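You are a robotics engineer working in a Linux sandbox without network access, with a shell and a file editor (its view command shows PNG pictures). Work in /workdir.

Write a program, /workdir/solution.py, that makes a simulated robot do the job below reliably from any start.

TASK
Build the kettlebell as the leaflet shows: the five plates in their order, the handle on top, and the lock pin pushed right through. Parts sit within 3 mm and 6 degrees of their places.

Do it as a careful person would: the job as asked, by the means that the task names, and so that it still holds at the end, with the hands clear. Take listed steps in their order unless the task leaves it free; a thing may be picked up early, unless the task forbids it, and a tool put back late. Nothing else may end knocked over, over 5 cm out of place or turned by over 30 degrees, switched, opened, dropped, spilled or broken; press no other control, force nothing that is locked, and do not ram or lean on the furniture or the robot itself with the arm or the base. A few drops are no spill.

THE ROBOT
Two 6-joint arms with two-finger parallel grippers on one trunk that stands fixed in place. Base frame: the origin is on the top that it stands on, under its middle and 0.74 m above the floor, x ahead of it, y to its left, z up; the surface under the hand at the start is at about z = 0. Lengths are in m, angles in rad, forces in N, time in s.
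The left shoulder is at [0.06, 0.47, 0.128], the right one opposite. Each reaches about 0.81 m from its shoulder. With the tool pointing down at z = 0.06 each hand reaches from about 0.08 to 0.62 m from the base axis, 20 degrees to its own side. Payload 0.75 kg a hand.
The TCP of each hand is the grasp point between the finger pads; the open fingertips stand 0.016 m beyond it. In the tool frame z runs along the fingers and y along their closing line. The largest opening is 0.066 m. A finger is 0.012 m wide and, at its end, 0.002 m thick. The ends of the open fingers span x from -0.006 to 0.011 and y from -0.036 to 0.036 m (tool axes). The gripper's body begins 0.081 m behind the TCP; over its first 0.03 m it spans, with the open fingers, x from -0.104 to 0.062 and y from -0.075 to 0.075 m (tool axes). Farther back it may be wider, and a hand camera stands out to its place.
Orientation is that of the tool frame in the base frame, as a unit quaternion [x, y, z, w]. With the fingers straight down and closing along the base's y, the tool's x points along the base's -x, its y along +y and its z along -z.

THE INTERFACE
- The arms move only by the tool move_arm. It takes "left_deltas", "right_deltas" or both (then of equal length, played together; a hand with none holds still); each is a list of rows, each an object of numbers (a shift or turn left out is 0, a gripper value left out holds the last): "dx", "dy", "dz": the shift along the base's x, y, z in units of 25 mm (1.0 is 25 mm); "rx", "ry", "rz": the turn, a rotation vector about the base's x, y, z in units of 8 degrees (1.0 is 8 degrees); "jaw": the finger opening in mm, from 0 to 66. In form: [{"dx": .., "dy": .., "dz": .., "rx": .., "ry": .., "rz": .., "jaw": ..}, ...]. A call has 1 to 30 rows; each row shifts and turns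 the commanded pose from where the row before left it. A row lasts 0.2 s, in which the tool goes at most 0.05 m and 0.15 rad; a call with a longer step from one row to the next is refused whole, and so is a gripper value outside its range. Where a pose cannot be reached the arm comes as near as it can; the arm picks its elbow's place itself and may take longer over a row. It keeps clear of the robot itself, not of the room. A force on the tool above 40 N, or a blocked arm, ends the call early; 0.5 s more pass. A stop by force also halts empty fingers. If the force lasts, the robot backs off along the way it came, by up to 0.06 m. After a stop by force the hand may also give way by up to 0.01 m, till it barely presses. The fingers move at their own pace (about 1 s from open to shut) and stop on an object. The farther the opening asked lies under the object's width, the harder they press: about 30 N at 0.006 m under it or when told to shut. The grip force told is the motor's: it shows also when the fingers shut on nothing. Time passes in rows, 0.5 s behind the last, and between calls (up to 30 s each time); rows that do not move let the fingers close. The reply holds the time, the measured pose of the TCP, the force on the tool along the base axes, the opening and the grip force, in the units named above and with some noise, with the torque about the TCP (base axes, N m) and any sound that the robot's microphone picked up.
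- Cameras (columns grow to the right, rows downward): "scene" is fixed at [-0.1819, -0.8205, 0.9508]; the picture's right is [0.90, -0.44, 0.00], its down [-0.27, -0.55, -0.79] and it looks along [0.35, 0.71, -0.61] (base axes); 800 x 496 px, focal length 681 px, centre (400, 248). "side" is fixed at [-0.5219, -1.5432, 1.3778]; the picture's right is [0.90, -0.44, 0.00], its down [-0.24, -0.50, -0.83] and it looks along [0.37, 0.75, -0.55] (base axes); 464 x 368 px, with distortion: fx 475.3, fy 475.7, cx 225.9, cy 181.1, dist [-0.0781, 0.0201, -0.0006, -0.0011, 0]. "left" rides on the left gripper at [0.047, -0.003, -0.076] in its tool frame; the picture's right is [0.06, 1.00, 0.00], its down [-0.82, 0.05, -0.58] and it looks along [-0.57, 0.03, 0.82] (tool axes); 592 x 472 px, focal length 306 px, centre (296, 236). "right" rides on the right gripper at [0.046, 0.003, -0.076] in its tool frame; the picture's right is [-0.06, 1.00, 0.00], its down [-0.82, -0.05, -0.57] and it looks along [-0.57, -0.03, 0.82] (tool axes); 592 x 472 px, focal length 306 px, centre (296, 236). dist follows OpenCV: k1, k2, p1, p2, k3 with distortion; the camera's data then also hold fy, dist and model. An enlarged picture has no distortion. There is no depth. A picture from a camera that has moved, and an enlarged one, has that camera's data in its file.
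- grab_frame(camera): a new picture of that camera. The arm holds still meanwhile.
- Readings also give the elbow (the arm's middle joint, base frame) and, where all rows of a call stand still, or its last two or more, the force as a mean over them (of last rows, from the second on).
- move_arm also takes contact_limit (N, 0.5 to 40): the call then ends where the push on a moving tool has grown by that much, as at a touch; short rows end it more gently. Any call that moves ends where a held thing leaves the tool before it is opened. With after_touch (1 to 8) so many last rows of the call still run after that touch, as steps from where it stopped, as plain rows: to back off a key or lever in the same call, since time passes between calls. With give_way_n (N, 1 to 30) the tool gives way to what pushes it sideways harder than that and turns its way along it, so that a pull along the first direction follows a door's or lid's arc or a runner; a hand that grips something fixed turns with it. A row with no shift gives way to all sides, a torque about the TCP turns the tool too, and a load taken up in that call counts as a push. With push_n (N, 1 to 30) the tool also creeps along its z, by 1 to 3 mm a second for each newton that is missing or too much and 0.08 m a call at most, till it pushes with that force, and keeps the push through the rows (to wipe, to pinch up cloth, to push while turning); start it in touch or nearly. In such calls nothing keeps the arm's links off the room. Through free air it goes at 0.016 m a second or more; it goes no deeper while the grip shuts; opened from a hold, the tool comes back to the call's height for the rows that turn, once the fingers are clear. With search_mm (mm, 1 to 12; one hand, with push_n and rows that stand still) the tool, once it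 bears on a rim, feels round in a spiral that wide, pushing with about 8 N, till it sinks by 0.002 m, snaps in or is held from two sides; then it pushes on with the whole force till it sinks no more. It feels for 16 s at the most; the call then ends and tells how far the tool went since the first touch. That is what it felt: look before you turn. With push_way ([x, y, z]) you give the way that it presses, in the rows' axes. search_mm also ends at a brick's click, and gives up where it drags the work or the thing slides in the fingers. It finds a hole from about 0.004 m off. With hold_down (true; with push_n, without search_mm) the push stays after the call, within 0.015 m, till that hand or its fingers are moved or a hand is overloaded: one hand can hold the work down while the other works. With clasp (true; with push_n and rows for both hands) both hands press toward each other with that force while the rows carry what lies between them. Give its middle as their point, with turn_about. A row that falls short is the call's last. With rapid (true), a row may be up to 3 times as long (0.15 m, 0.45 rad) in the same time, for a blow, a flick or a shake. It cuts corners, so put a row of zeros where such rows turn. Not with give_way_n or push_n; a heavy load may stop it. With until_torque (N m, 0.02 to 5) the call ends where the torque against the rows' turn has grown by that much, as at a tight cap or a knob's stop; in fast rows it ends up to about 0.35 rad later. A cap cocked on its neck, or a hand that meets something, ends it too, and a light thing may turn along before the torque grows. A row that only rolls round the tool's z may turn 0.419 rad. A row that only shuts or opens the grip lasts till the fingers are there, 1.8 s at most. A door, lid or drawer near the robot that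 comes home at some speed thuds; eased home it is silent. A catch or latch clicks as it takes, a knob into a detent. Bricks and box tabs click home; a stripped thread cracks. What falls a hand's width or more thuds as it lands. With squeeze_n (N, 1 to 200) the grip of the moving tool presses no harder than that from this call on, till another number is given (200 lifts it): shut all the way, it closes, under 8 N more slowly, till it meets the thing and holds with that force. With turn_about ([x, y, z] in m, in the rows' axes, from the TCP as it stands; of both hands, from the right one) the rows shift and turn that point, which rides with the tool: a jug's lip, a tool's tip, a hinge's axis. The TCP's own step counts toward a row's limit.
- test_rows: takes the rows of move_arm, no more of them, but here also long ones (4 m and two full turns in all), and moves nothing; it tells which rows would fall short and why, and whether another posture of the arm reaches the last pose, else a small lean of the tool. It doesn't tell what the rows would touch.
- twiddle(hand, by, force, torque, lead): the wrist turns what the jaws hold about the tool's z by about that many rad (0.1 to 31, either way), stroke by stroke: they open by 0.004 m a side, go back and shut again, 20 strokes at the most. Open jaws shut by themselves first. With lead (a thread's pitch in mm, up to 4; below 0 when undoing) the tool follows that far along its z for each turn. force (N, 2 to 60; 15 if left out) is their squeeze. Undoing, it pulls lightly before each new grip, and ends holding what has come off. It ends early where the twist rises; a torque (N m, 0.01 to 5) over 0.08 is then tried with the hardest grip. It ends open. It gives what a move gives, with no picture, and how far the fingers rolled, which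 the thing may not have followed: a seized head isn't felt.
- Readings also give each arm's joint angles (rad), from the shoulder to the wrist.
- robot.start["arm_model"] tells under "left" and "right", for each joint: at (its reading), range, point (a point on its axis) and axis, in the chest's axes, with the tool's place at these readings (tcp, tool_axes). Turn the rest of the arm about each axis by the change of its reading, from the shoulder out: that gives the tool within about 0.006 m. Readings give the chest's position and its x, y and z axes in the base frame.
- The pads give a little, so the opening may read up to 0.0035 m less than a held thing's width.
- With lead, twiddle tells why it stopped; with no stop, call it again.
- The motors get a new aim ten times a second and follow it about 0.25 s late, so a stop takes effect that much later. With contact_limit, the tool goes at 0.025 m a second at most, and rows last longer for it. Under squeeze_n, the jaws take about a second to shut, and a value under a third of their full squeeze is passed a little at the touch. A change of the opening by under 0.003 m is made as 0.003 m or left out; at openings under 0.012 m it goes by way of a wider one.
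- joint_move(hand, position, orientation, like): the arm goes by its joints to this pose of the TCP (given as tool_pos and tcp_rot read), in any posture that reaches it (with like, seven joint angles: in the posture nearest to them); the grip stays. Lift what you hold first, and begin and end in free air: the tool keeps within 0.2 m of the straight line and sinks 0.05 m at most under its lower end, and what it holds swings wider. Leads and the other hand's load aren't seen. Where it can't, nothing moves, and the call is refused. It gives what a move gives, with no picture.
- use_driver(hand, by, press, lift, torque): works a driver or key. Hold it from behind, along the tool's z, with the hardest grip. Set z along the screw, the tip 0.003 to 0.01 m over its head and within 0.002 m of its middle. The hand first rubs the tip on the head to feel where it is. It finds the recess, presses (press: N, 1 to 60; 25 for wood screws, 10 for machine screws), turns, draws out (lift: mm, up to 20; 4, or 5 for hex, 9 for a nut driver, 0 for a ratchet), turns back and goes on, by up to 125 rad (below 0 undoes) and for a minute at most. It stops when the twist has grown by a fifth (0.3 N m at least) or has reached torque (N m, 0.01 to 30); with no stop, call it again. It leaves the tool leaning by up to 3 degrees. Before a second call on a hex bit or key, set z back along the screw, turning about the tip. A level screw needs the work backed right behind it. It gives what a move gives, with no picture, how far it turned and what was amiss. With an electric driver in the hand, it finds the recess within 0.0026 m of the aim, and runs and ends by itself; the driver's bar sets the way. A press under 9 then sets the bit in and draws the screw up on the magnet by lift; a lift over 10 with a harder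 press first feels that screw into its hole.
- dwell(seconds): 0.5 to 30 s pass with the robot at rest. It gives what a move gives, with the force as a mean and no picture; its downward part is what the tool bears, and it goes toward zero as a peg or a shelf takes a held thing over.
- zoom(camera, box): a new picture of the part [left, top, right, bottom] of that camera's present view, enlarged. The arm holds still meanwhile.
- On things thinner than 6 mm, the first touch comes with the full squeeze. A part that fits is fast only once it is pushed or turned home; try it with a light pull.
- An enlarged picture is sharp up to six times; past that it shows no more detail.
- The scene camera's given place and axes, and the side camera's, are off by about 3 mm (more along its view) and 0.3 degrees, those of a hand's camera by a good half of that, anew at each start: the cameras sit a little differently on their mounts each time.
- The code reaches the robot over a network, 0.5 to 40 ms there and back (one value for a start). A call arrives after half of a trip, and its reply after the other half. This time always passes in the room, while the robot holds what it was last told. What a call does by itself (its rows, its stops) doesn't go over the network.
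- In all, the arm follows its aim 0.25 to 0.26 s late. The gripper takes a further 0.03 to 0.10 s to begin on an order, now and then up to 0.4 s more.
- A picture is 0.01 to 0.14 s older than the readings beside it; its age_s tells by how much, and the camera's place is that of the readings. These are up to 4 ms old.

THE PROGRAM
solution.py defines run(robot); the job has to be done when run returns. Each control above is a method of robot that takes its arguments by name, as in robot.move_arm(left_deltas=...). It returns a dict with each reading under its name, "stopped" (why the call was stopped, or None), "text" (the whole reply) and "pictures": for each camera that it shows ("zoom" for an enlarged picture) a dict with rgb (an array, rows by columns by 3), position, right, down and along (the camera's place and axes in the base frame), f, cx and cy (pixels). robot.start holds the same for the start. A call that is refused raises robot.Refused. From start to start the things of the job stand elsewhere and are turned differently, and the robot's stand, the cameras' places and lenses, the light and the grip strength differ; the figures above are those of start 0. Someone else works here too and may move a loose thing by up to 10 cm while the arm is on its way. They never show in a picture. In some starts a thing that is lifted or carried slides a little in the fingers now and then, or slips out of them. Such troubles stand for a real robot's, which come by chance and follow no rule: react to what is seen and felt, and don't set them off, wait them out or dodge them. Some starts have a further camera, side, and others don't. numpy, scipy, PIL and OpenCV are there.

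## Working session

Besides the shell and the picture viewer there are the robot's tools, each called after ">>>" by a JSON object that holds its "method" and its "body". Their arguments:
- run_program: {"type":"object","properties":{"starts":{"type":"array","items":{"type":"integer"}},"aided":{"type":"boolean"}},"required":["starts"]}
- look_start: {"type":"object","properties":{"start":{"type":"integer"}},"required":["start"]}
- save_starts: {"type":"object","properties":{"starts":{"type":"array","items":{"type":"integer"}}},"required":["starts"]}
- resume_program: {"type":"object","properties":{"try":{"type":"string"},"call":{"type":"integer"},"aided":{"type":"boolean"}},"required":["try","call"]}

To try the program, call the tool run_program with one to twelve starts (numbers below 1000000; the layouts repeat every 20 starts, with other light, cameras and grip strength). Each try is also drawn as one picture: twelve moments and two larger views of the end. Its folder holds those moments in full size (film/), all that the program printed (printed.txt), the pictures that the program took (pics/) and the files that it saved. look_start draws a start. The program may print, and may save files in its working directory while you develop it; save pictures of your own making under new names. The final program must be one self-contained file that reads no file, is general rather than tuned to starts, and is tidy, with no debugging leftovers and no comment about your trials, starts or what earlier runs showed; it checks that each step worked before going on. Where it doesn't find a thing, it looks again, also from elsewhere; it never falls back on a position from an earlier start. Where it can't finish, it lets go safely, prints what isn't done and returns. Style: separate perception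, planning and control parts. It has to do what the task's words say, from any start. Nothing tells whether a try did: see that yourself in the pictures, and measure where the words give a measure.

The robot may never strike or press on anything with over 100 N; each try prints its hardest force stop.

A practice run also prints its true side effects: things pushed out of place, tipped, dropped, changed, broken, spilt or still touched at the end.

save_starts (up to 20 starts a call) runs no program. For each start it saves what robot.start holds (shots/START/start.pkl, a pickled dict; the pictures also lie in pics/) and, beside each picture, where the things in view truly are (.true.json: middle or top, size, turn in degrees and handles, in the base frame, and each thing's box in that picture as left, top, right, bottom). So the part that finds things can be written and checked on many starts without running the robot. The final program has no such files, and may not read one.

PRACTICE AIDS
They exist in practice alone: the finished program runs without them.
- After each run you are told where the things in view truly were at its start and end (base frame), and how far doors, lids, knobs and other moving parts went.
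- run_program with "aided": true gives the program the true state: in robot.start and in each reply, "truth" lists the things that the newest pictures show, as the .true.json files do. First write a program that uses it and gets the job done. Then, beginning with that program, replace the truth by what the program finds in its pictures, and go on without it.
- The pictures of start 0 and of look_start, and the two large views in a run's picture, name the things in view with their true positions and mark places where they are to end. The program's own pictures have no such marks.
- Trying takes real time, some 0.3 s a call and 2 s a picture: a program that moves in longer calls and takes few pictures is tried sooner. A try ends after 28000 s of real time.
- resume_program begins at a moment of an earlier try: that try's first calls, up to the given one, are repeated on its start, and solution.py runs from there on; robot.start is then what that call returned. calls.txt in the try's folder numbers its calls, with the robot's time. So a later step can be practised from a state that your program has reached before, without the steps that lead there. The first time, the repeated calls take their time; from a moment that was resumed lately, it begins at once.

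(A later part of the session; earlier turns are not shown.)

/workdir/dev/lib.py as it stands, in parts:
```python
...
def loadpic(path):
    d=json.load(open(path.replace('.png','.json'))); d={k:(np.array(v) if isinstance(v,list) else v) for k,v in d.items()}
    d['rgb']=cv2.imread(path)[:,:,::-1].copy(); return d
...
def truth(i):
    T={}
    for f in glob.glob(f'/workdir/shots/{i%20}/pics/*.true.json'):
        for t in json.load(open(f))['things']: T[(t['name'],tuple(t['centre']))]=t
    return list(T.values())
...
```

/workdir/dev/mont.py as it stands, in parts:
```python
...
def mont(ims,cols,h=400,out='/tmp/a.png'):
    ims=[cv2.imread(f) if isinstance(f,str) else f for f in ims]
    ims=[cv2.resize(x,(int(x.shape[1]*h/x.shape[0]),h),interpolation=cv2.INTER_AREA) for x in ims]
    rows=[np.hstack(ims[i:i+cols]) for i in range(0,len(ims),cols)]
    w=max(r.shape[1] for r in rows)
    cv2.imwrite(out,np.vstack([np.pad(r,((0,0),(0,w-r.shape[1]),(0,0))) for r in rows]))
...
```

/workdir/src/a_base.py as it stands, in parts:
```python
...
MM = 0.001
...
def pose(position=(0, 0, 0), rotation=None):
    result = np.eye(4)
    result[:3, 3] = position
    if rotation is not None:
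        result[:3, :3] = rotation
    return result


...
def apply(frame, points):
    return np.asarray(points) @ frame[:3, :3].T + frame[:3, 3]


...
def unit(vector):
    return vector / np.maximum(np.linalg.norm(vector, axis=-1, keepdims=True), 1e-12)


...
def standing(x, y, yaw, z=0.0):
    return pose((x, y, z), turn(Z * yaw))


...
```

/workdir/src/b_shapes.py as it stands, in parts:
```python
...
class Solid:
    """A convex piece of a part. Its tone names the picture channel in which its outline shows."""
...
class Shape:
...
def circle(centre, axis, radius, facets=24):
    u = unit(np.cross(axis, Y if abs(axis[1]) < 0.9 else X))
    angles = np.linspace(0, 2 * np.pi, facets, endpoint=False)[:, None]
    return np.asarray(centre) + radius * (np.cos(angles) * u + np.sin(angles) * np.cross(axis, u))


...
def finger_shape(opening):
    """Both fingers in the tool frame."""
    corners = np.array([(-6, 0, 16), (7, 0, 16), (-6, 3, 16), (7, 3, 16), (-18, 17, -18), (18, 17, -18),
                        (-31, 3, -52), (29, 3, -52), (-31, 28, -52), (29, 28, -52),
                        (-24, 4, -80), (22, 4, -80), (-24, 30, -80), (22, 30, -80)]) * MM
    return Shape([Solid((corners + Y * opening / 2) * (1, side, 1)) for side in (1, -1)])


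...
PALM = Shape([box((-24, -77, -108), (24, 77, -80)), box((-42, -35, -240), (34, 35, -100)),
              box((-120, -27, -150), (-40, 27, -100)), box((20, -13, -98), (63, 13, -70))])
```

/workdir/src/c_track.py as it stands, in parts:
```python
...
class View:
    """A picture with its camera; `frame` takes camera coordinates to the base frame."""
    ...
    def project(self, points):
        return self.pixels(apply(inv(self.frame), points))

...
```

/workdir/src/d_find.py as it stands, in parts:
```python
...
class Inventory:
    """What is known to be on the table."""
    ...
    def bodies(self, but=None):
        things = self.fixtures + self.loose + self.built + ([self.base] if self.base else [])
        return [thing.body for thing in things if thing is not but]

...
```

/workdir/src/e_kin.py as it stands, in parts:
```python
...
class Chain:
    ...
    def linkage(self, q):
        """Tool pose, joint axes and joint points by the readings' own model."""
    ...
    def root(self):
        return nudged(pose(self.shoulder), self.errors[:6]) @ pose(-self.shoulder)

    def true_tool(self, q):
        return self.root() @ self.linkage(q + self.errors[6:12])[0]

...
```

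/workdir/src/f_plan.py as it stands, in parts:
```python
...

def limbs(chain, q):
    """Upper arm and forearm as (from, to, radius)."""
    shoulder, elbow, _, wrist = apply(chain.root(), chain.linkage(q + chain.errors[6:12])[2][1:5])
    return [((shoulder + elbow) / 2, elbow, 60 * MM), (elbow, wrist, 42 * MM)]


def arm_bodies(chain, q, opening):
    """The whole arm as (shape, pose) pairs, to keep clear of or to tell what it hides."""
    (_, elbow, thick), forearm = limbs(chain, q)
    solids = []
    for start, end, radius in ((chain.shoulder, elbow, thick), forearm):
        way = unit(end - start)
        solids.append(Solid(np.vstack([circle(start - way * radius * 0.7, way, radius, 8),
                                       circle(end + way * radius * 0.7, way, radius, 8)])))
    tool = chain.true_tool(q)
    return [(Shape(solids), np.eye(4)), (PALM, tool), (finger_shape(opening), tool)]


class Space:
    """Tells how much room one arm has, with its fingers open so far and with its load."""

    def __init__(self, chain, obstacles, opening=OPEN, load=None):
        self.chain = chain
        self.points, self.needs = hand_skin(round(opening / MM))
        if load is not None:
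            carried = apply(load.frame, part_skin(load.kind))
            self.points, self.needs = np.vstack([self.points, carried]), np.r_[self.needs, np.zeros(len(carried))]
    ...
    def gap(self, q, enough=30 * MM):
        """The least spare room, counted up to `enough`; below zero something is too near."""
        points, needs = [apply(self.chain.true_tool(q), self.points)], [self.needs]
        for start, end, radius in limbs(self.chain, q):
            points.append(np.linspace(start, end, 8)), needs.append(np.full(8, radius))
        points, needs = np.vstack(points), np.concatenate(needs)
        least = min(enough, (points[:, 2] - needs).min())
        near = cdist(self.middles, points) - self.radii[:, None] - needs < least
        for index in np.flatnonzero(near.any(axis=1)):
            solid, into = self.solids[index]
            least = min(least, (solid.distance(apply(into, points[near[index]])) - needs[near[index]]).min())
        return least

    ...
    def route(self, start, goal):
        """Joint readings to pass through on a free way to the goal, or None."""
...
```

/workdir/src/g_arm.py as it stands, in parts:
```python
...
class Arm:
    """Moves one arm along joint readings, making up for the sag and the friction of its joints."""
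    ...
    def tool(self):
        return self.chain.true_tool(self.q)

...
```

```bash
cd /workdir && cat dev/x1.py dev/x3.py dev/tplan.py dev/mont.py; ls runs/012_start7 runs/012_start7/pics; cat runs/012_start7/out.txt
```

```text
import sys,pickle,time
np.set_printoptions(precision=2,suppress=True,linewidth=170)
def six(T): return np.r_[T[:3,3]*1000,np.degrees(rotvec(T))]
def st6(s): return np.r_[s[:3]*1000,np.degrees(s[3:])]
def truth_things(tr):
    W=[]
    for t in tr:
        n=t['name']; k=n.split()[0] if 'plate' in n else n.split()[-1]
        if k=='leaflet': T=standing(*t['centre'][:2],np.radians(t['yaw']+90))@pose((-.096,0,0))
        elif k=='pin': T=pose(t['centre'],turn(-Y*13*DEG))@pose((-0.017,0,0))
        else: T=standing(*t['centre'][:2],np.radians(t['yaw']))
        W.append(Thing(k,T))
    return W
LOOSE=np.array([30*MM,30*MM,15*MM,5*DEG,5*DEG,10*DEG])
class Dev:
    def __init__(s,robot):
        s.robot=robot; s.arms={h:Arm(robot,h) for h in('left','right')}
        tr=robot.start['truth']
        if isinstance(tr,dict): tr=tr['things']
        s.W=truth_things(tr); s.base=[t for t in s.W if t.kind=='base'][0]; s.true_base=s.base.frame.copy()
        s.fix=[Thing('trunk',np.eye(4))]+[Thing('pedestal',pose((.06,y,0))) for y in(.47,-.47)]+[Thing('cradle',pose(t.place*(1,1,0))) for t in s.W if t.kind=='pin']
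        s.sight=[]
    def other(s,arm): return [a for a in s.arms.values() if a is not arm][0]
    def obst(s,arm,but=None): return [t.body for t in s.W+s.fix if t is not but]+s.other(arm).bodies
    def space(s,arm,but=None): return Space(arm.chain,s.obst(arm,but),arm.opening,arm.load)
    def go(s,arm,q):
        t=time.process_time(); way=s.space(arm).route(arm.q,q); t=time.process_time()-t
        if way is None: print('no route'); return False
        st=arm.travel(way); print('  go',arm.hand,'%.1fs'%t,st,'err',(arm.q-q)*1000); return not st
    def park(s,arm):
        q=np.array([0,-.45,1.7,0,1.7,0.]); q[0]=0.25
        return s.go(arm,q)
    def calib(s,arm,n=8):
        cands=vantages(s.space(arm),arm.mount,apply(s.base.frame,Z*.04),(.2,.26,.33,.4)); print(arm.hand,len(cands),'vantages')
        used=[]
        for i in range(min(n,len(cands))):
            j=0 if not used else int(np.argmax([min(np.linalg.norm((q-u)*[3,3,3,1.5,1.5,.7]) for u in used) for q in cands]))
            q=cands.pop(j); used.append(q)
            if not s.go(arm,q): continue
            v=arm.look(); v.blockers+=s.other(arm).bodies
            ob=[t.body for t in s.W if t.kind=='handle']
            if i==0:
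                g=min(candidates('base',v,[]),key=lambda g:np.linalg.norm(g[:3,3]-s.base.place))
                g=min(likenesses('base',g),key=lambda g:gap_between(g,s.base.frame)[1])
            else: g=s.base.frame
            f=refine('base',g,v,ob,LOOSE,15*MM)
            if f is None: print('  no base'); continue
            cov=f.spread*0.5**2+np.diag(np.r_[[.25*MM]*3,[.08*DEG]*3]**2)
            s.sight.append(Sighting(arm.chain,arm.q,v.as_read,inv(v.frame)@f.frame,np.linalg.inv(np.linalg.cholesky(cov))))
            pre=st6(step_between(s.base.frame,f.frame))
            s.base.frame,mis=calibrate([a.chain for a in s.arms.values()],s.sight,s.base.frame)
            print('  seen',round(f.support,2),f.count,'pred err',pre,'sd',st6(np.sqrt(np.diag(cov))),'base',st6(step_between(s.true_base,s.base.frame))[[0,1,5]])
        print('misfits',mis); e=arm.chain.errors; print('errors',st6(e[:6]),np.degrees(e[6:12]),st6(e[12:]))
    def setup(s):
        L,R=s.arms['left'],s.arms['right']
        s.park(R); s.calib(L); s.park(L); s.calib(R); s.park(R)
        for a in (L,R): e=a.chain.errors; print('errors',st6(e[:6]),np.degrees(e[6:12]),st6(e[12:]))
    def inhand(s,arm):
        v=arm.look(); f=refine(arm.load.kind,arm.tool@arm.load.frame,v,[],np.r_[[5*MM]*3,[5*DEG]*3],5*MM)
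        if f is None: print('  in-hand fit failed'); return
        new=inv(arm.tool)@f.frame; print('  inhand change',st6(step_between(arm.load.frame,new)),round(f.support,2),f.count,'sd',st6(np.sqrt(np.diag(f.spread)))*.5); arm.load.frame=new
    def pick(s,step):
        kind=ORDER[step]; seat=seat_for(step,s.base.frame); chains={h:a.chain for h,a in s.arms.items()}
        c=[(plan_transfer(chains,{h:s.obst(a,t) for h,a in s.arms.items()},t,seat),t) for t in s.W if t.kind==kind and t.place[2]<.02]
        p,t=min(c,key=lambda a:a[0].cost if a[0] else 99); arm=s.arms[p.hand]; print(kind,p.hand,p.cost,six(p.grasp))
        if abs(arm.opening-opening_for(kind))>.003: arm.grip(opening_for(kind))
        s.go(arm,arm.chain.reach(p.source@p.grasp@pose(-Z*APPROACH)))
        v=arm.look(); f=refine(kind,p.source,v,[])
        print('  hover',st6(step_between(p.source,f.frame)),f.support,f.count); src=f.frame
        tool=src@p.grasp
        for d in (25,10):
            print('  ',arm.glide(tool@pose(-Z*d*MM),7*MM),st6(step_between(arm.tool,tool@pose(-Z*d*MM))),arm.force)
        print('  ',arm.glide(tool,4*MM,contact_limit=8),st6(step_between(arm.tool,tool)),arm.force)
        arm.look()
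        arm.grip(0); print('  grip',arm.opening,arm.force,st6(step_between(arm.tool,tool)))
        arm.load=Thing(kind,inv(arm.tool)@src); s.W.remove(t)
        s.inhand(arm)
        print('  lift',arm.glide(shifted(arm.tool,Z*LIFT)),arm.opening,arm.force)
        s.inhand(arm)
        return arm,p.seat
    def place(s,arm,seat,off=np.zeros(6)):
        kind=arm.load.kind; way=unit(seat.way); length=np.linalg.norm(seat.way)
        def tool_at(back): return nudged(shifted(seat.frame,-way*back),off)@inv(arm.load.frame)
        def err(): return st6(step_between(seat.frame,arm.tool@arm.load.frame))
        s.go(arm,arm.chain.reach(tool_at(length)))
        s.inhand(arm)
        gap=12*MM if kind=='pin' else 25*MM
        for b in np.linspace(length,length-gap+4*MM,4)[1:]:
            print('  ',arm.glide(tool_at(b),4*MM),err(),arm.force)
        for i in range(3): print('   settle',arm.glide(tool_at(b),4*MM),err(),arm.force)
        s.inhand(arm)
        for b in np.r_[b-12*MM,np.arange(b-30*MM,5*MM,-25*MM),-2*MM]:
            st=arm.glide(tool_at(b),4*MM,touching=True,contact_limit=25 if kind=='pin' else 12); print('   in',round(b*1000),st and st[:25],err(),arm.force)
            if st: break
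        s.inhand(arm); print('   end',err())
        ok=abs((arm.tool@arm.load.frame-seat.frame)[:3,3]@way)<8*MM
        return ok
    def release(s,arm,seat):
        kind=arm.load.kind
        arm.grip(opening_for(kind)); arm.load=None; s.W.append(Thing(kind,seat.frame))
        print('  out',arm.glide(arm.tool@pose(-Z*RETREAT)),arm.force); arm.look()
    def station(s,arm):
        c=vantages(s.space(arm),arm.mount,apply(s.base.frame,Z*.075),(.3,))
        def cost(q):
            cam=arm.chain.true_tool(q)@arm.mount; d=unit(cam[:3,3]-apply(s.base.frame,Z*.075)); return abs(np.arcsin(d[2])-28*DEG)+.3*abs(q[5])
        s.go(arm,min(c,key=cost))
    def observe(s,arm,seat):
        o=s.other(arm); v=o.look(o.box_round(apply(s.base.frame,Z*.07),.085)); v.blockers+=arm.bodies[:3]
        held=(SHAPES[arm.load.kind],arm.tool@arm.load.frame)
        fb=refine('base',s.base.frame,v,[held]+[t.body for t in s.W if t.place[2]>.02],np.r_[[5*MM]*3,[1*DEG]*3],3*MM)
        if fb is None: return 'no base'
        shift=fb.frame@inv(s.base.frame)
        fp=refine(arm.load.kind,shift@held[1],v,[(SHAPES['base'],fb.frame)],np.r_[[5*MM]*3,[2*DEG]*3],3*MM)
        if fp is None: return 'no part'
        return 'obs',st6(step_between(seat.frame,inv(shift)@fp.frame)),'base',st6(step_between(s.base.frame,fb.frame))[:3],round(fb.support,2),round(fp.support,2)
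def run(robot):
    sys.stdout=open('out.txt','w',buffering=1)
    d=Dev(robot); d.setup()
    arm,seat=d.pick(0); d.station(d.other(arm))
    def tool_at(z,off): return nudged(shifted(seat.frame,Z*z),off)@inv(arm.load.frame)
    def err(): return st6(step_between(seat.frame,arm.tool@arm.load.frame))
    d.go(arm,arm.chain.reach(tool_at(.119,np.zeros(6))))
    for off in [(0,0),(2,0),(-2,0),(0,2),(0,-2),(4,0),(0,4),(-3,-3),(0,0,0,0,0,5)]:
        off=np.r_[off,np.zeros(6)][:6]*np.r_[[MM]*3,[DEG]*3]; print('OFF',st6(off))
        arm.glide(tool_at(.119,off)); d.inhand(arm)
        for z in (.111,.104,.099): arm.glide(tool_at(z,off),4*MM)
        print('  own',err(),arm.force); print('  ',*d.observe(arm,seat))
        for k,z in enumerate(np.arange(.094,.065,-.004)):
            st=arm.glide(tool_at(z,off),2*MM,touching=True); print('   z',round(z*1000),st,err(),arm.force)
            if err()[2]-z*1000>7: break
        print('  ',*d.observe(arm,seat))
        arm.glide(shifted(arm.tool,Z*(.11-err()[2]/1000)),touching=True)
exec(open('/workdir/dev/lib.py').read())
import time
def layout(s):
    W=[Thing(k,T) for k,T in world_items(s)]
    W+=[Thing('leaflet',standing(*t['centre'][:2],np.radians(t['yaw']+90))@pose((-.096,0,0))) for t in truth(s) if t['name']=='leaflet']
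    return W
if __name__=='__main__':
  for s in range(int(sys.argv[1]),20,2):
    st=pickle.load(open(f'shots/{s}/start.pkl','rb')); W=layout(s)
    chains={h:Chain(st['arm_model'][h],pose(st['chest position'])) for h in('left','right')}
    bs=[t for t in W if t.kind=='base']
    if not bs: print(s,'no base'); continue
    base=bs[0]
    fix=[Thing('trunk',np.eye(4))]+[Thing('pedestal',pose((.06,y,0))) for y in(.47,-.47)]+[Thing('cradle',pose(t.place*(1,1,0))) for t in W if t.kind=='pin']
    line=f'{s} base {base.place[:2]}'; t0=time.time()
    for step,k in enumerate(ORDER):
        seat=seat_for(step,base.frame); c=[]
        for t in W:
            if t.kind==k and t.place[2]<.02:
                ob=[o.body for o in W+fix if o is not t]
                c.append((plan_transfer(chains,{'left':ob,'right':ob},t,seat),t))
        if not c: line+=f' | {k} unseen'; W.append(Thing(k,seat.frame)); continue
        p,t=min(c,key=lambda a:a[0].cost if a[0] else 99)
        if p is None: line+=f' | {k} NONE {t.place[:2]}'
        else: line+=f' | {k[:2]} {p.hand[0]} {p.cost:.2f} t{tilt_of(p.seat.frame@p.grasp@DOWN)/DEG:.0f}'
        t.frame=seat.frame
    print(line,'%.1fs'%(time.time()-t0),flush=True)
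import cv2,numpy as np,sys
def mont(ims,cols,h=400,out='/tmp/a.png'):
    ims=[cv2.imread(f) if isinstance(f,str) else f for f in ims]
    ims=[cv2.resize(x,(int(x.shape[1]*h/x.shape[0]),h),interpolation=cv2.INTER_AREA) for x in ims]
    rows=[np.hstack(ims[i:i+cols]) for i in range(0,len(ims),cols)]
    w=max(r.shape[1] for r in rows)
    cv2.imwrite(out,np.vstack([np.pad(r,((0,0),(0,w-r.shape[1]),(0,0))) for r in rows]))
if __name__=='__main__':
    mont(sys.argv[3:],int(sys.argv[1]),int(sys.argv[2]))
runs/012_start7:
calls.txt
film
film.png
out.txt
pics
printed.txt
scene.pkl
solution.py
views.pkl

runs/012_start7/pics:
000_left.json
000_left.png
000_right.json
000_right.png
000_scene.json
000_scene.png
000_side.json
000_side.png
002_scene.json
002_scene.png
003_left.json
003_left.png
004_right.json
004_right.png
008_left.json
008_left.png
013_left.json
013_left.png
017_left.json
017_left.png
021_left.json
021_left.png
027_left.json
027_left.png
031_left.json
031_left.png
035_left.json
035_left.png
no route
scene bases [(array([205.86,  80.2 ,   0.41,  -0.17,  -0.07,  90.16]), np.float64(0.96), 103)]
left 50 vantages
  pred [ -5.27 -10.24   2.75  -0.37  -0.98  -2.61] 0.4s
  pred [-4.09  7.45 -4.59  0.5  -1.04  0.28] 0.1s
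  pred [-0.85 -0.08  1.92  0.18  0.16  0.66] 0.1s
  pred [ 0.21  3.44 -0.71  0.18 -0.15  0.05] 0.1s
  pred [-0.06 -0.48 -0.17  0.02  0.14  0.04] 0.5s
  pred [ 0.31  0.37 -0.82  0.1  -0.15 -0.11] 0.4s
  pred [ 0.22 -0.57 -0.51 -0.06  0.   -0.13] 0.5s
right 37 vantages
no route
no route
no route
no route
no route
no route
no route
no route
misfits [0.44 0.58 1.77 1.64 1.12 1.27 0.99]
misfits [0.41 0.61 1.76 1.66 1.07 1.09 0.99] [190.59  76.25   0.41  -0.17  -0.06  89.33]
errors [-0.    0.   -0.45 -0.05 -0.32  0.  ] [-0.    0.13 -0.01  2.02  0.56  1.48] [-0.98 -1.07 -0.89  0.12  0.05  0.04]
errors [0. 0. 0. 0. 0. 0.] [0. 0. 0. 0. 0. 0.] [0. 0. 0. 0. 0. 0.]
```

View /workdir/start0/pics/000_scene.png

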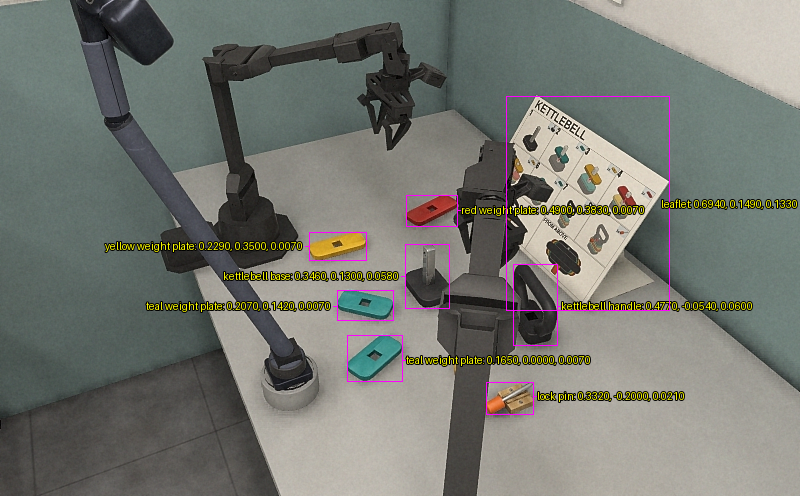

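```bash
cd /workdir && export OMP_NUM_THREADS=1 && cat > dev/t3.py <<'EOF'
exec(open('/workdir/dev/lib.py').read())
class R: pass
for s in range(20):
    r=R(); r.start=pickle.load(open(f'shots/{s}/start.pkl','rb'))
    arms={h:Arm(r,h) for h in('left','right')}
    inv_=Inventory([a.chain.shoulder for a in arms.values()])
    REST=np.array([.25,-.45,1.7,0,1.7,0.])
    out=[]
    for h,a in arms.items():
        o=[b for b in arms.values() if b is not a][0]
        sp=Space(a.chain,inv_.bodies()+o.bodies,a.opening)
        out.append((h,a.tool[:3,3],a.q,round(sp.gap(a.q)*1000),round(sp.gap(REST)*1000),sp.route(a.q,REST) is not None))
    print(s,*out[0],'|',*out[1])
EOF
python3 dev/t3.py
```

```text
0 left [0.32 0.27 0.3 ] [ 0.65 -0.08  1.41  0.    1.82  0.65] 30 30 True | right [ 0.35 -0.06  0.22] [ 0.96  0.59  0.71 -0.    1.86  0.96] 6 30 True
1 left [0.33 0.14 0.23] [0.9  0.24 1.25 0.   1.66 0.89] 30 30 True | right [ 0.31 -0.17  0.26] [0.87 0.12 1.31 0.   1.72 0.87] 30 30 True
2 left [0.35 0.07 0.23] [0.95 0.53 0.81 0.   1.82 0.95] 12 30 True | right [ 0.34 -0.25  0.23] [ 0.67 -0.02  1.59  0.    1.58  0.67] 30 30 True
3 left [0.33 0.13 0.25] [ 0.9   0.3   1.1  -0.    1.76  0.9 ] 30 30 True | right [ 0.32 -0.15  0.23] [0.88 0.18 1.35 0.   1.63 0.88] 30 30 True
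4 left [0.29 0.3  0.35] [ 0.63 -0.17  1.33 -0.    1.99  0.63] 30 30 True | right [ 0.29 -0.02  0.22] [1.1  0.6  0.69 0.   1.87 1.1 ] 5 30 True
5 left [0.29 0.21 0.31] [ 0.86 -0.01  1.31  0.    1.85  0.85] 30 30 True | right [ 0.35 -0.06  0.25] [0.95 0.63 0.57 0.   1.96 0.95] 2 30 True
6 left [0.34 0.1  0.23] [ 0.92  0.39  1.04 -0.    1.73  0.92] 25 30 True | right [ 0.3  -0.18  0.26] [0.87 0.08 1.36 0.   1.71 0.87] 30 30 True
7 left [0.34 0.33 0.27] [ 0.48 -0.14  1.58 -0.    1.72  0.47] 30 30 True | right [ 0.29 -0.    0.22] [1.11 0.74 0.44 0.   1.98 1.11] 4 30 False
8 left [0.31 0.17 0.25] [ 0.88  0.13  1.34 -0.    1.68  0.87] 30 30 True | right [ 0.34 -0.12  0.23] [0.91 0.33 1.13 0.   1.69 0.91] 30 30 True
9 left [0.36 0.31 0.27] [ 0.48 -0.04  1.47 -0.    1.72  0.48] 30 30 True | right [ 0.35 -0.07  0.23] [0.95 0.54 0.79 0.   1.82 0.95] 11 30 True
10 left [0.33 0.12 0.26] [ 0.91  0.35  0.99 -0.    1.81  0.91] 29 30 True | right [ 0.31 -0.17  0.25] [0.87 0.11 1.34 0.   1.7  0.87] 30 30 True
11 left [0.28 0.22 0.31] [ 0.85 -0.04  1.33  0.    1.86  0.85] 30 30 True | right [ 0.35 -0.06  0.23] [0.95 0.56 0.75 0.   1.84 0.95] 9 30 True
12 left [0.32 0.31 0.33] [ 0.55 -0.1   1.33 -0.    1.92  0.55] 30 30 True | right [ 0.4  -0.47  0.2 ] [ 0.   -0.07  1.73 -0.    1.49  0.  ] 30 30 True
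13 left [0.35 0.05 0.23] [ 0.96  0.63  0.64 -0.    1.89  0.96] 2 30 True | right [ 0.29 -0.2   0.29] [0.86 0.02 1.32 0.   1.8  0.86] 30 30 True
14 left [0.36 0.21 0.23] [ 0.71  0.16  1.38 -0.    1.62  0.71] 30 30 True | right [ 0.34 -0.1   0.23] [ 0.93  0.4   1.02 -0.    1.73  0.92] 25 30 True
15 left [0.35 0.06 0.23] [ 0.96  0.59  0.7  -0.    1.86  0.95] 6 30 True | right [ 0.34 -0.25  0.28] [0.68 0.   1.4  0.   1.75 0.67] 30 30 True
16 left [0.33 0.13 0.27] [0.9  0.3  1.04 0.   1.81 0.9 ] 30 30 True | right [ 0.34 -0.11  0.23] [ 0.92  0.37  1.07 -0.    1.72  0.92] 28 30 True
17 left [0.33 0.13 0.23] [ 0.9   0.28  1.2  -0.    1.67  0.9 ] 30 30 True | right [ 0.32 -0.15  0.23] [0.89 0.19 1.33 0.   1.63 0.88] 30 30 True
18 left [0.35 0.23 0.26] [ 0.69  0.06  1.41 -0.    1.69  0.69] 30 30 True | right [ 0.35 -0.06  0.23] [0.95 0.56 0.76 0.   1.84 0.95] 9 30 True
19 left [0.36 0.22 0.23] [ 0.7   0.1   1.46 -0.    1.6   0.7 ] 30 30 True | right [ 0.34 -0.09  0.23] [ 0.93  0.45  0.95 -0.    1.76  0.93] 21 30 True
```

```bash
cd /workdir && export OMP_NUM_THREADS=1 && python3 - <<'EOF'
import re
p='src/f_plan.py'; s=open(p).read()
old=s[s.index('def limbs(chain, q):'):s.index('class Space:')]
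new='''def limbs(chain, q):
    """Upper arm and forearm as (from, to, radius)."""
    shoulder, elbow, _, wrist = apply(chain.root(), chain.linkage(q + chain.errors[6:12])[2][1:5])
    return (shoulder, elbow, 60 * MM), (elbow, wrist, 42 * MM)


def arm_bodies(chain, q, opening):
    """The whole arm as (shape, pose) pairs, to keep clear of or to tell what it hides."""
    solids = []
    for start, end, radius in limbs(chain, q):
        way = unit(end - start)
        solids.append(Solid(np.vstack([circle(start - way * radius * 0.7, way, radius, 8),
                                       circle(end + way * radius * 0.7, way, radius, 8)])))
    tool = chain.true_tool(q)
    return [(Shape(solids), np.eye(4)), (PALM, tool), (finger_shape(opening), tool)]


'''
s=s.replace(old,new)
old=s[s.index('        points, needs = [apply(self.chain.true_tool(q), self.points)], [self.needs]'):s.index('        least = min(enough, (points[:, 2] - needs).min())')]
new='''        (_, _, thick), (elbow, wrist, thin) = limbs(self.chain, q)
        points = np.vstack([apply(self.chain.true_tool(q), self.points), np.linspace(elbow, wrist, 8)])
        needs = np.r_[self.needs, thick, np.full(7, thin)]
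'''
s=s.replace(old,new)
open(p,'w').write(s)
EOF
python3 dev/t3.py | cut -c1-200 | awk '{print $1, $(NF-2), $(NF-1), $NF}' | tr '\n' ';'
cat > dev/t4.py <<'EOF'
exec(open('/workdir/dev/lib.py').read())
ims=[]
for s in range(20):
    best=None
    for f in glob.glob(f'/workdir/shots/{s}/pics/*.true.json'):
        for t in json.load(open(f))['things']:
            if t['name']=='leaflet' and 'scene' in f: best=(f,t)
    f,t=best; im=cv2.imread(f.replace('.true.json','.png')); v=View(loadpic(f.replace('.true.json','.png')))
    T=standing(*t['centre'][:2],np.radians(t['yaw']+90))@pose((-.096,0,0))
    P=v.project(apply(T,np.array([(.147,.21,.265),(.147,-.21,.265),(0,-.21,0),(0,.21,0)])))
    H=cv2.getPerspectiveTransform(P.astype(np.float32),np.float32([(0,0),(400,0),(400,290),(0,290)]))
    ims.append(cv2.warpPerspective(im,H,(400,290),flags=cv2.INTER_CUBIC))
mont(ims,5,290)
EOF
python3 dev/t4.py
```

```text
0 30 30 True;1 30 30 True;2 30 30 True;3 30 30 True;4 30 30 True;5 30 30 True;6 30 30 True;7 30 30 True;8 30 30 True;9 30 30 True;10 30 30 True;11 30 30 True;12 30 30 True;13 30 30 True;14 30 30 True;15 30 30 True;16 30 30 True;17 30 30 True;18 30 30 True;19 30 30 True;Traceback (most recent call last):
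  File "/workdir/dev/t4.py", line 8, in <module>
    f,t=best; im=cv2.imread(f.replace('.true.json','.png')); v=View(loadpic(f.replace('.true.json','.png')))
    ^^^
TypeError: cannot unpack non-iterable NoneType object
```

View /tmp/a.png

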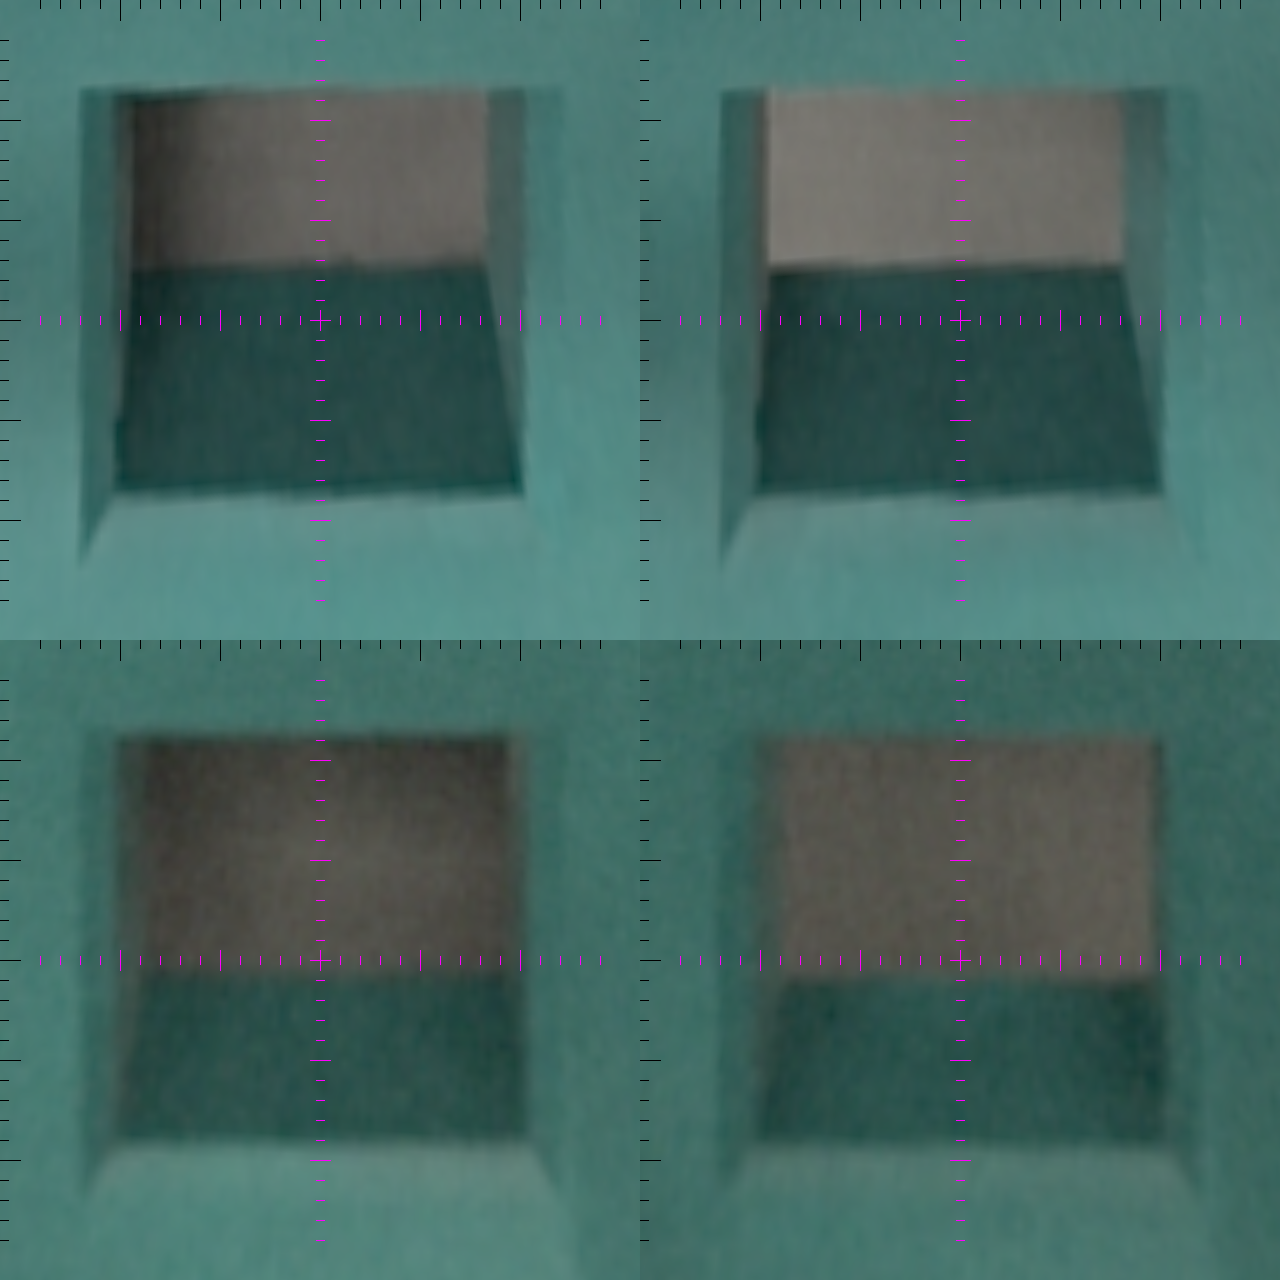

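```bash
cd /workdir && export OMP_NUM_THREADS=1 && cat > dev/t4.py <<'EOF'
exec(open('/workdir/dev/lib.py').read())
ims=[]
for s in range(20):
    ts=[t for t in truth(s) if t['name']=='leaflet']
    f=f'/workdir/shots/{s}/pics/000_scene.png'
    if not os.path.exists(f): f=glob.glob(f'/workdir/shots/{s}/pics/*scene.png')[0]
    im=cv2.imread(f); v=View(loadpic(f))
    if not ts: print(s,'none'); ims.append(cv2.resize(im[:,300:],(400,290))); continue
    t=ts[0]
    T=standing(*t['centre'][:2],np.radians(t['yaw']+90))@pose((-.096,0,0))
    P=v.project(apply(T,np.array([(.147,.21,.265),(.147,-.21,.265),(0,-.21,0),(0,.21,0)])))
    H=cv2.getPerspectiveTransform(P.astype(np.float32),np.float32([(0,0),(400,0),(400,290),(0,290)]))
    ims.append(cv2.warpPerspective(im,H,(400,290),flags=cv2.INTER_CUBIC))
mont(ims,5,290)
EOF
python3 dev/t4.py
```

```text
4 none
12 none
```

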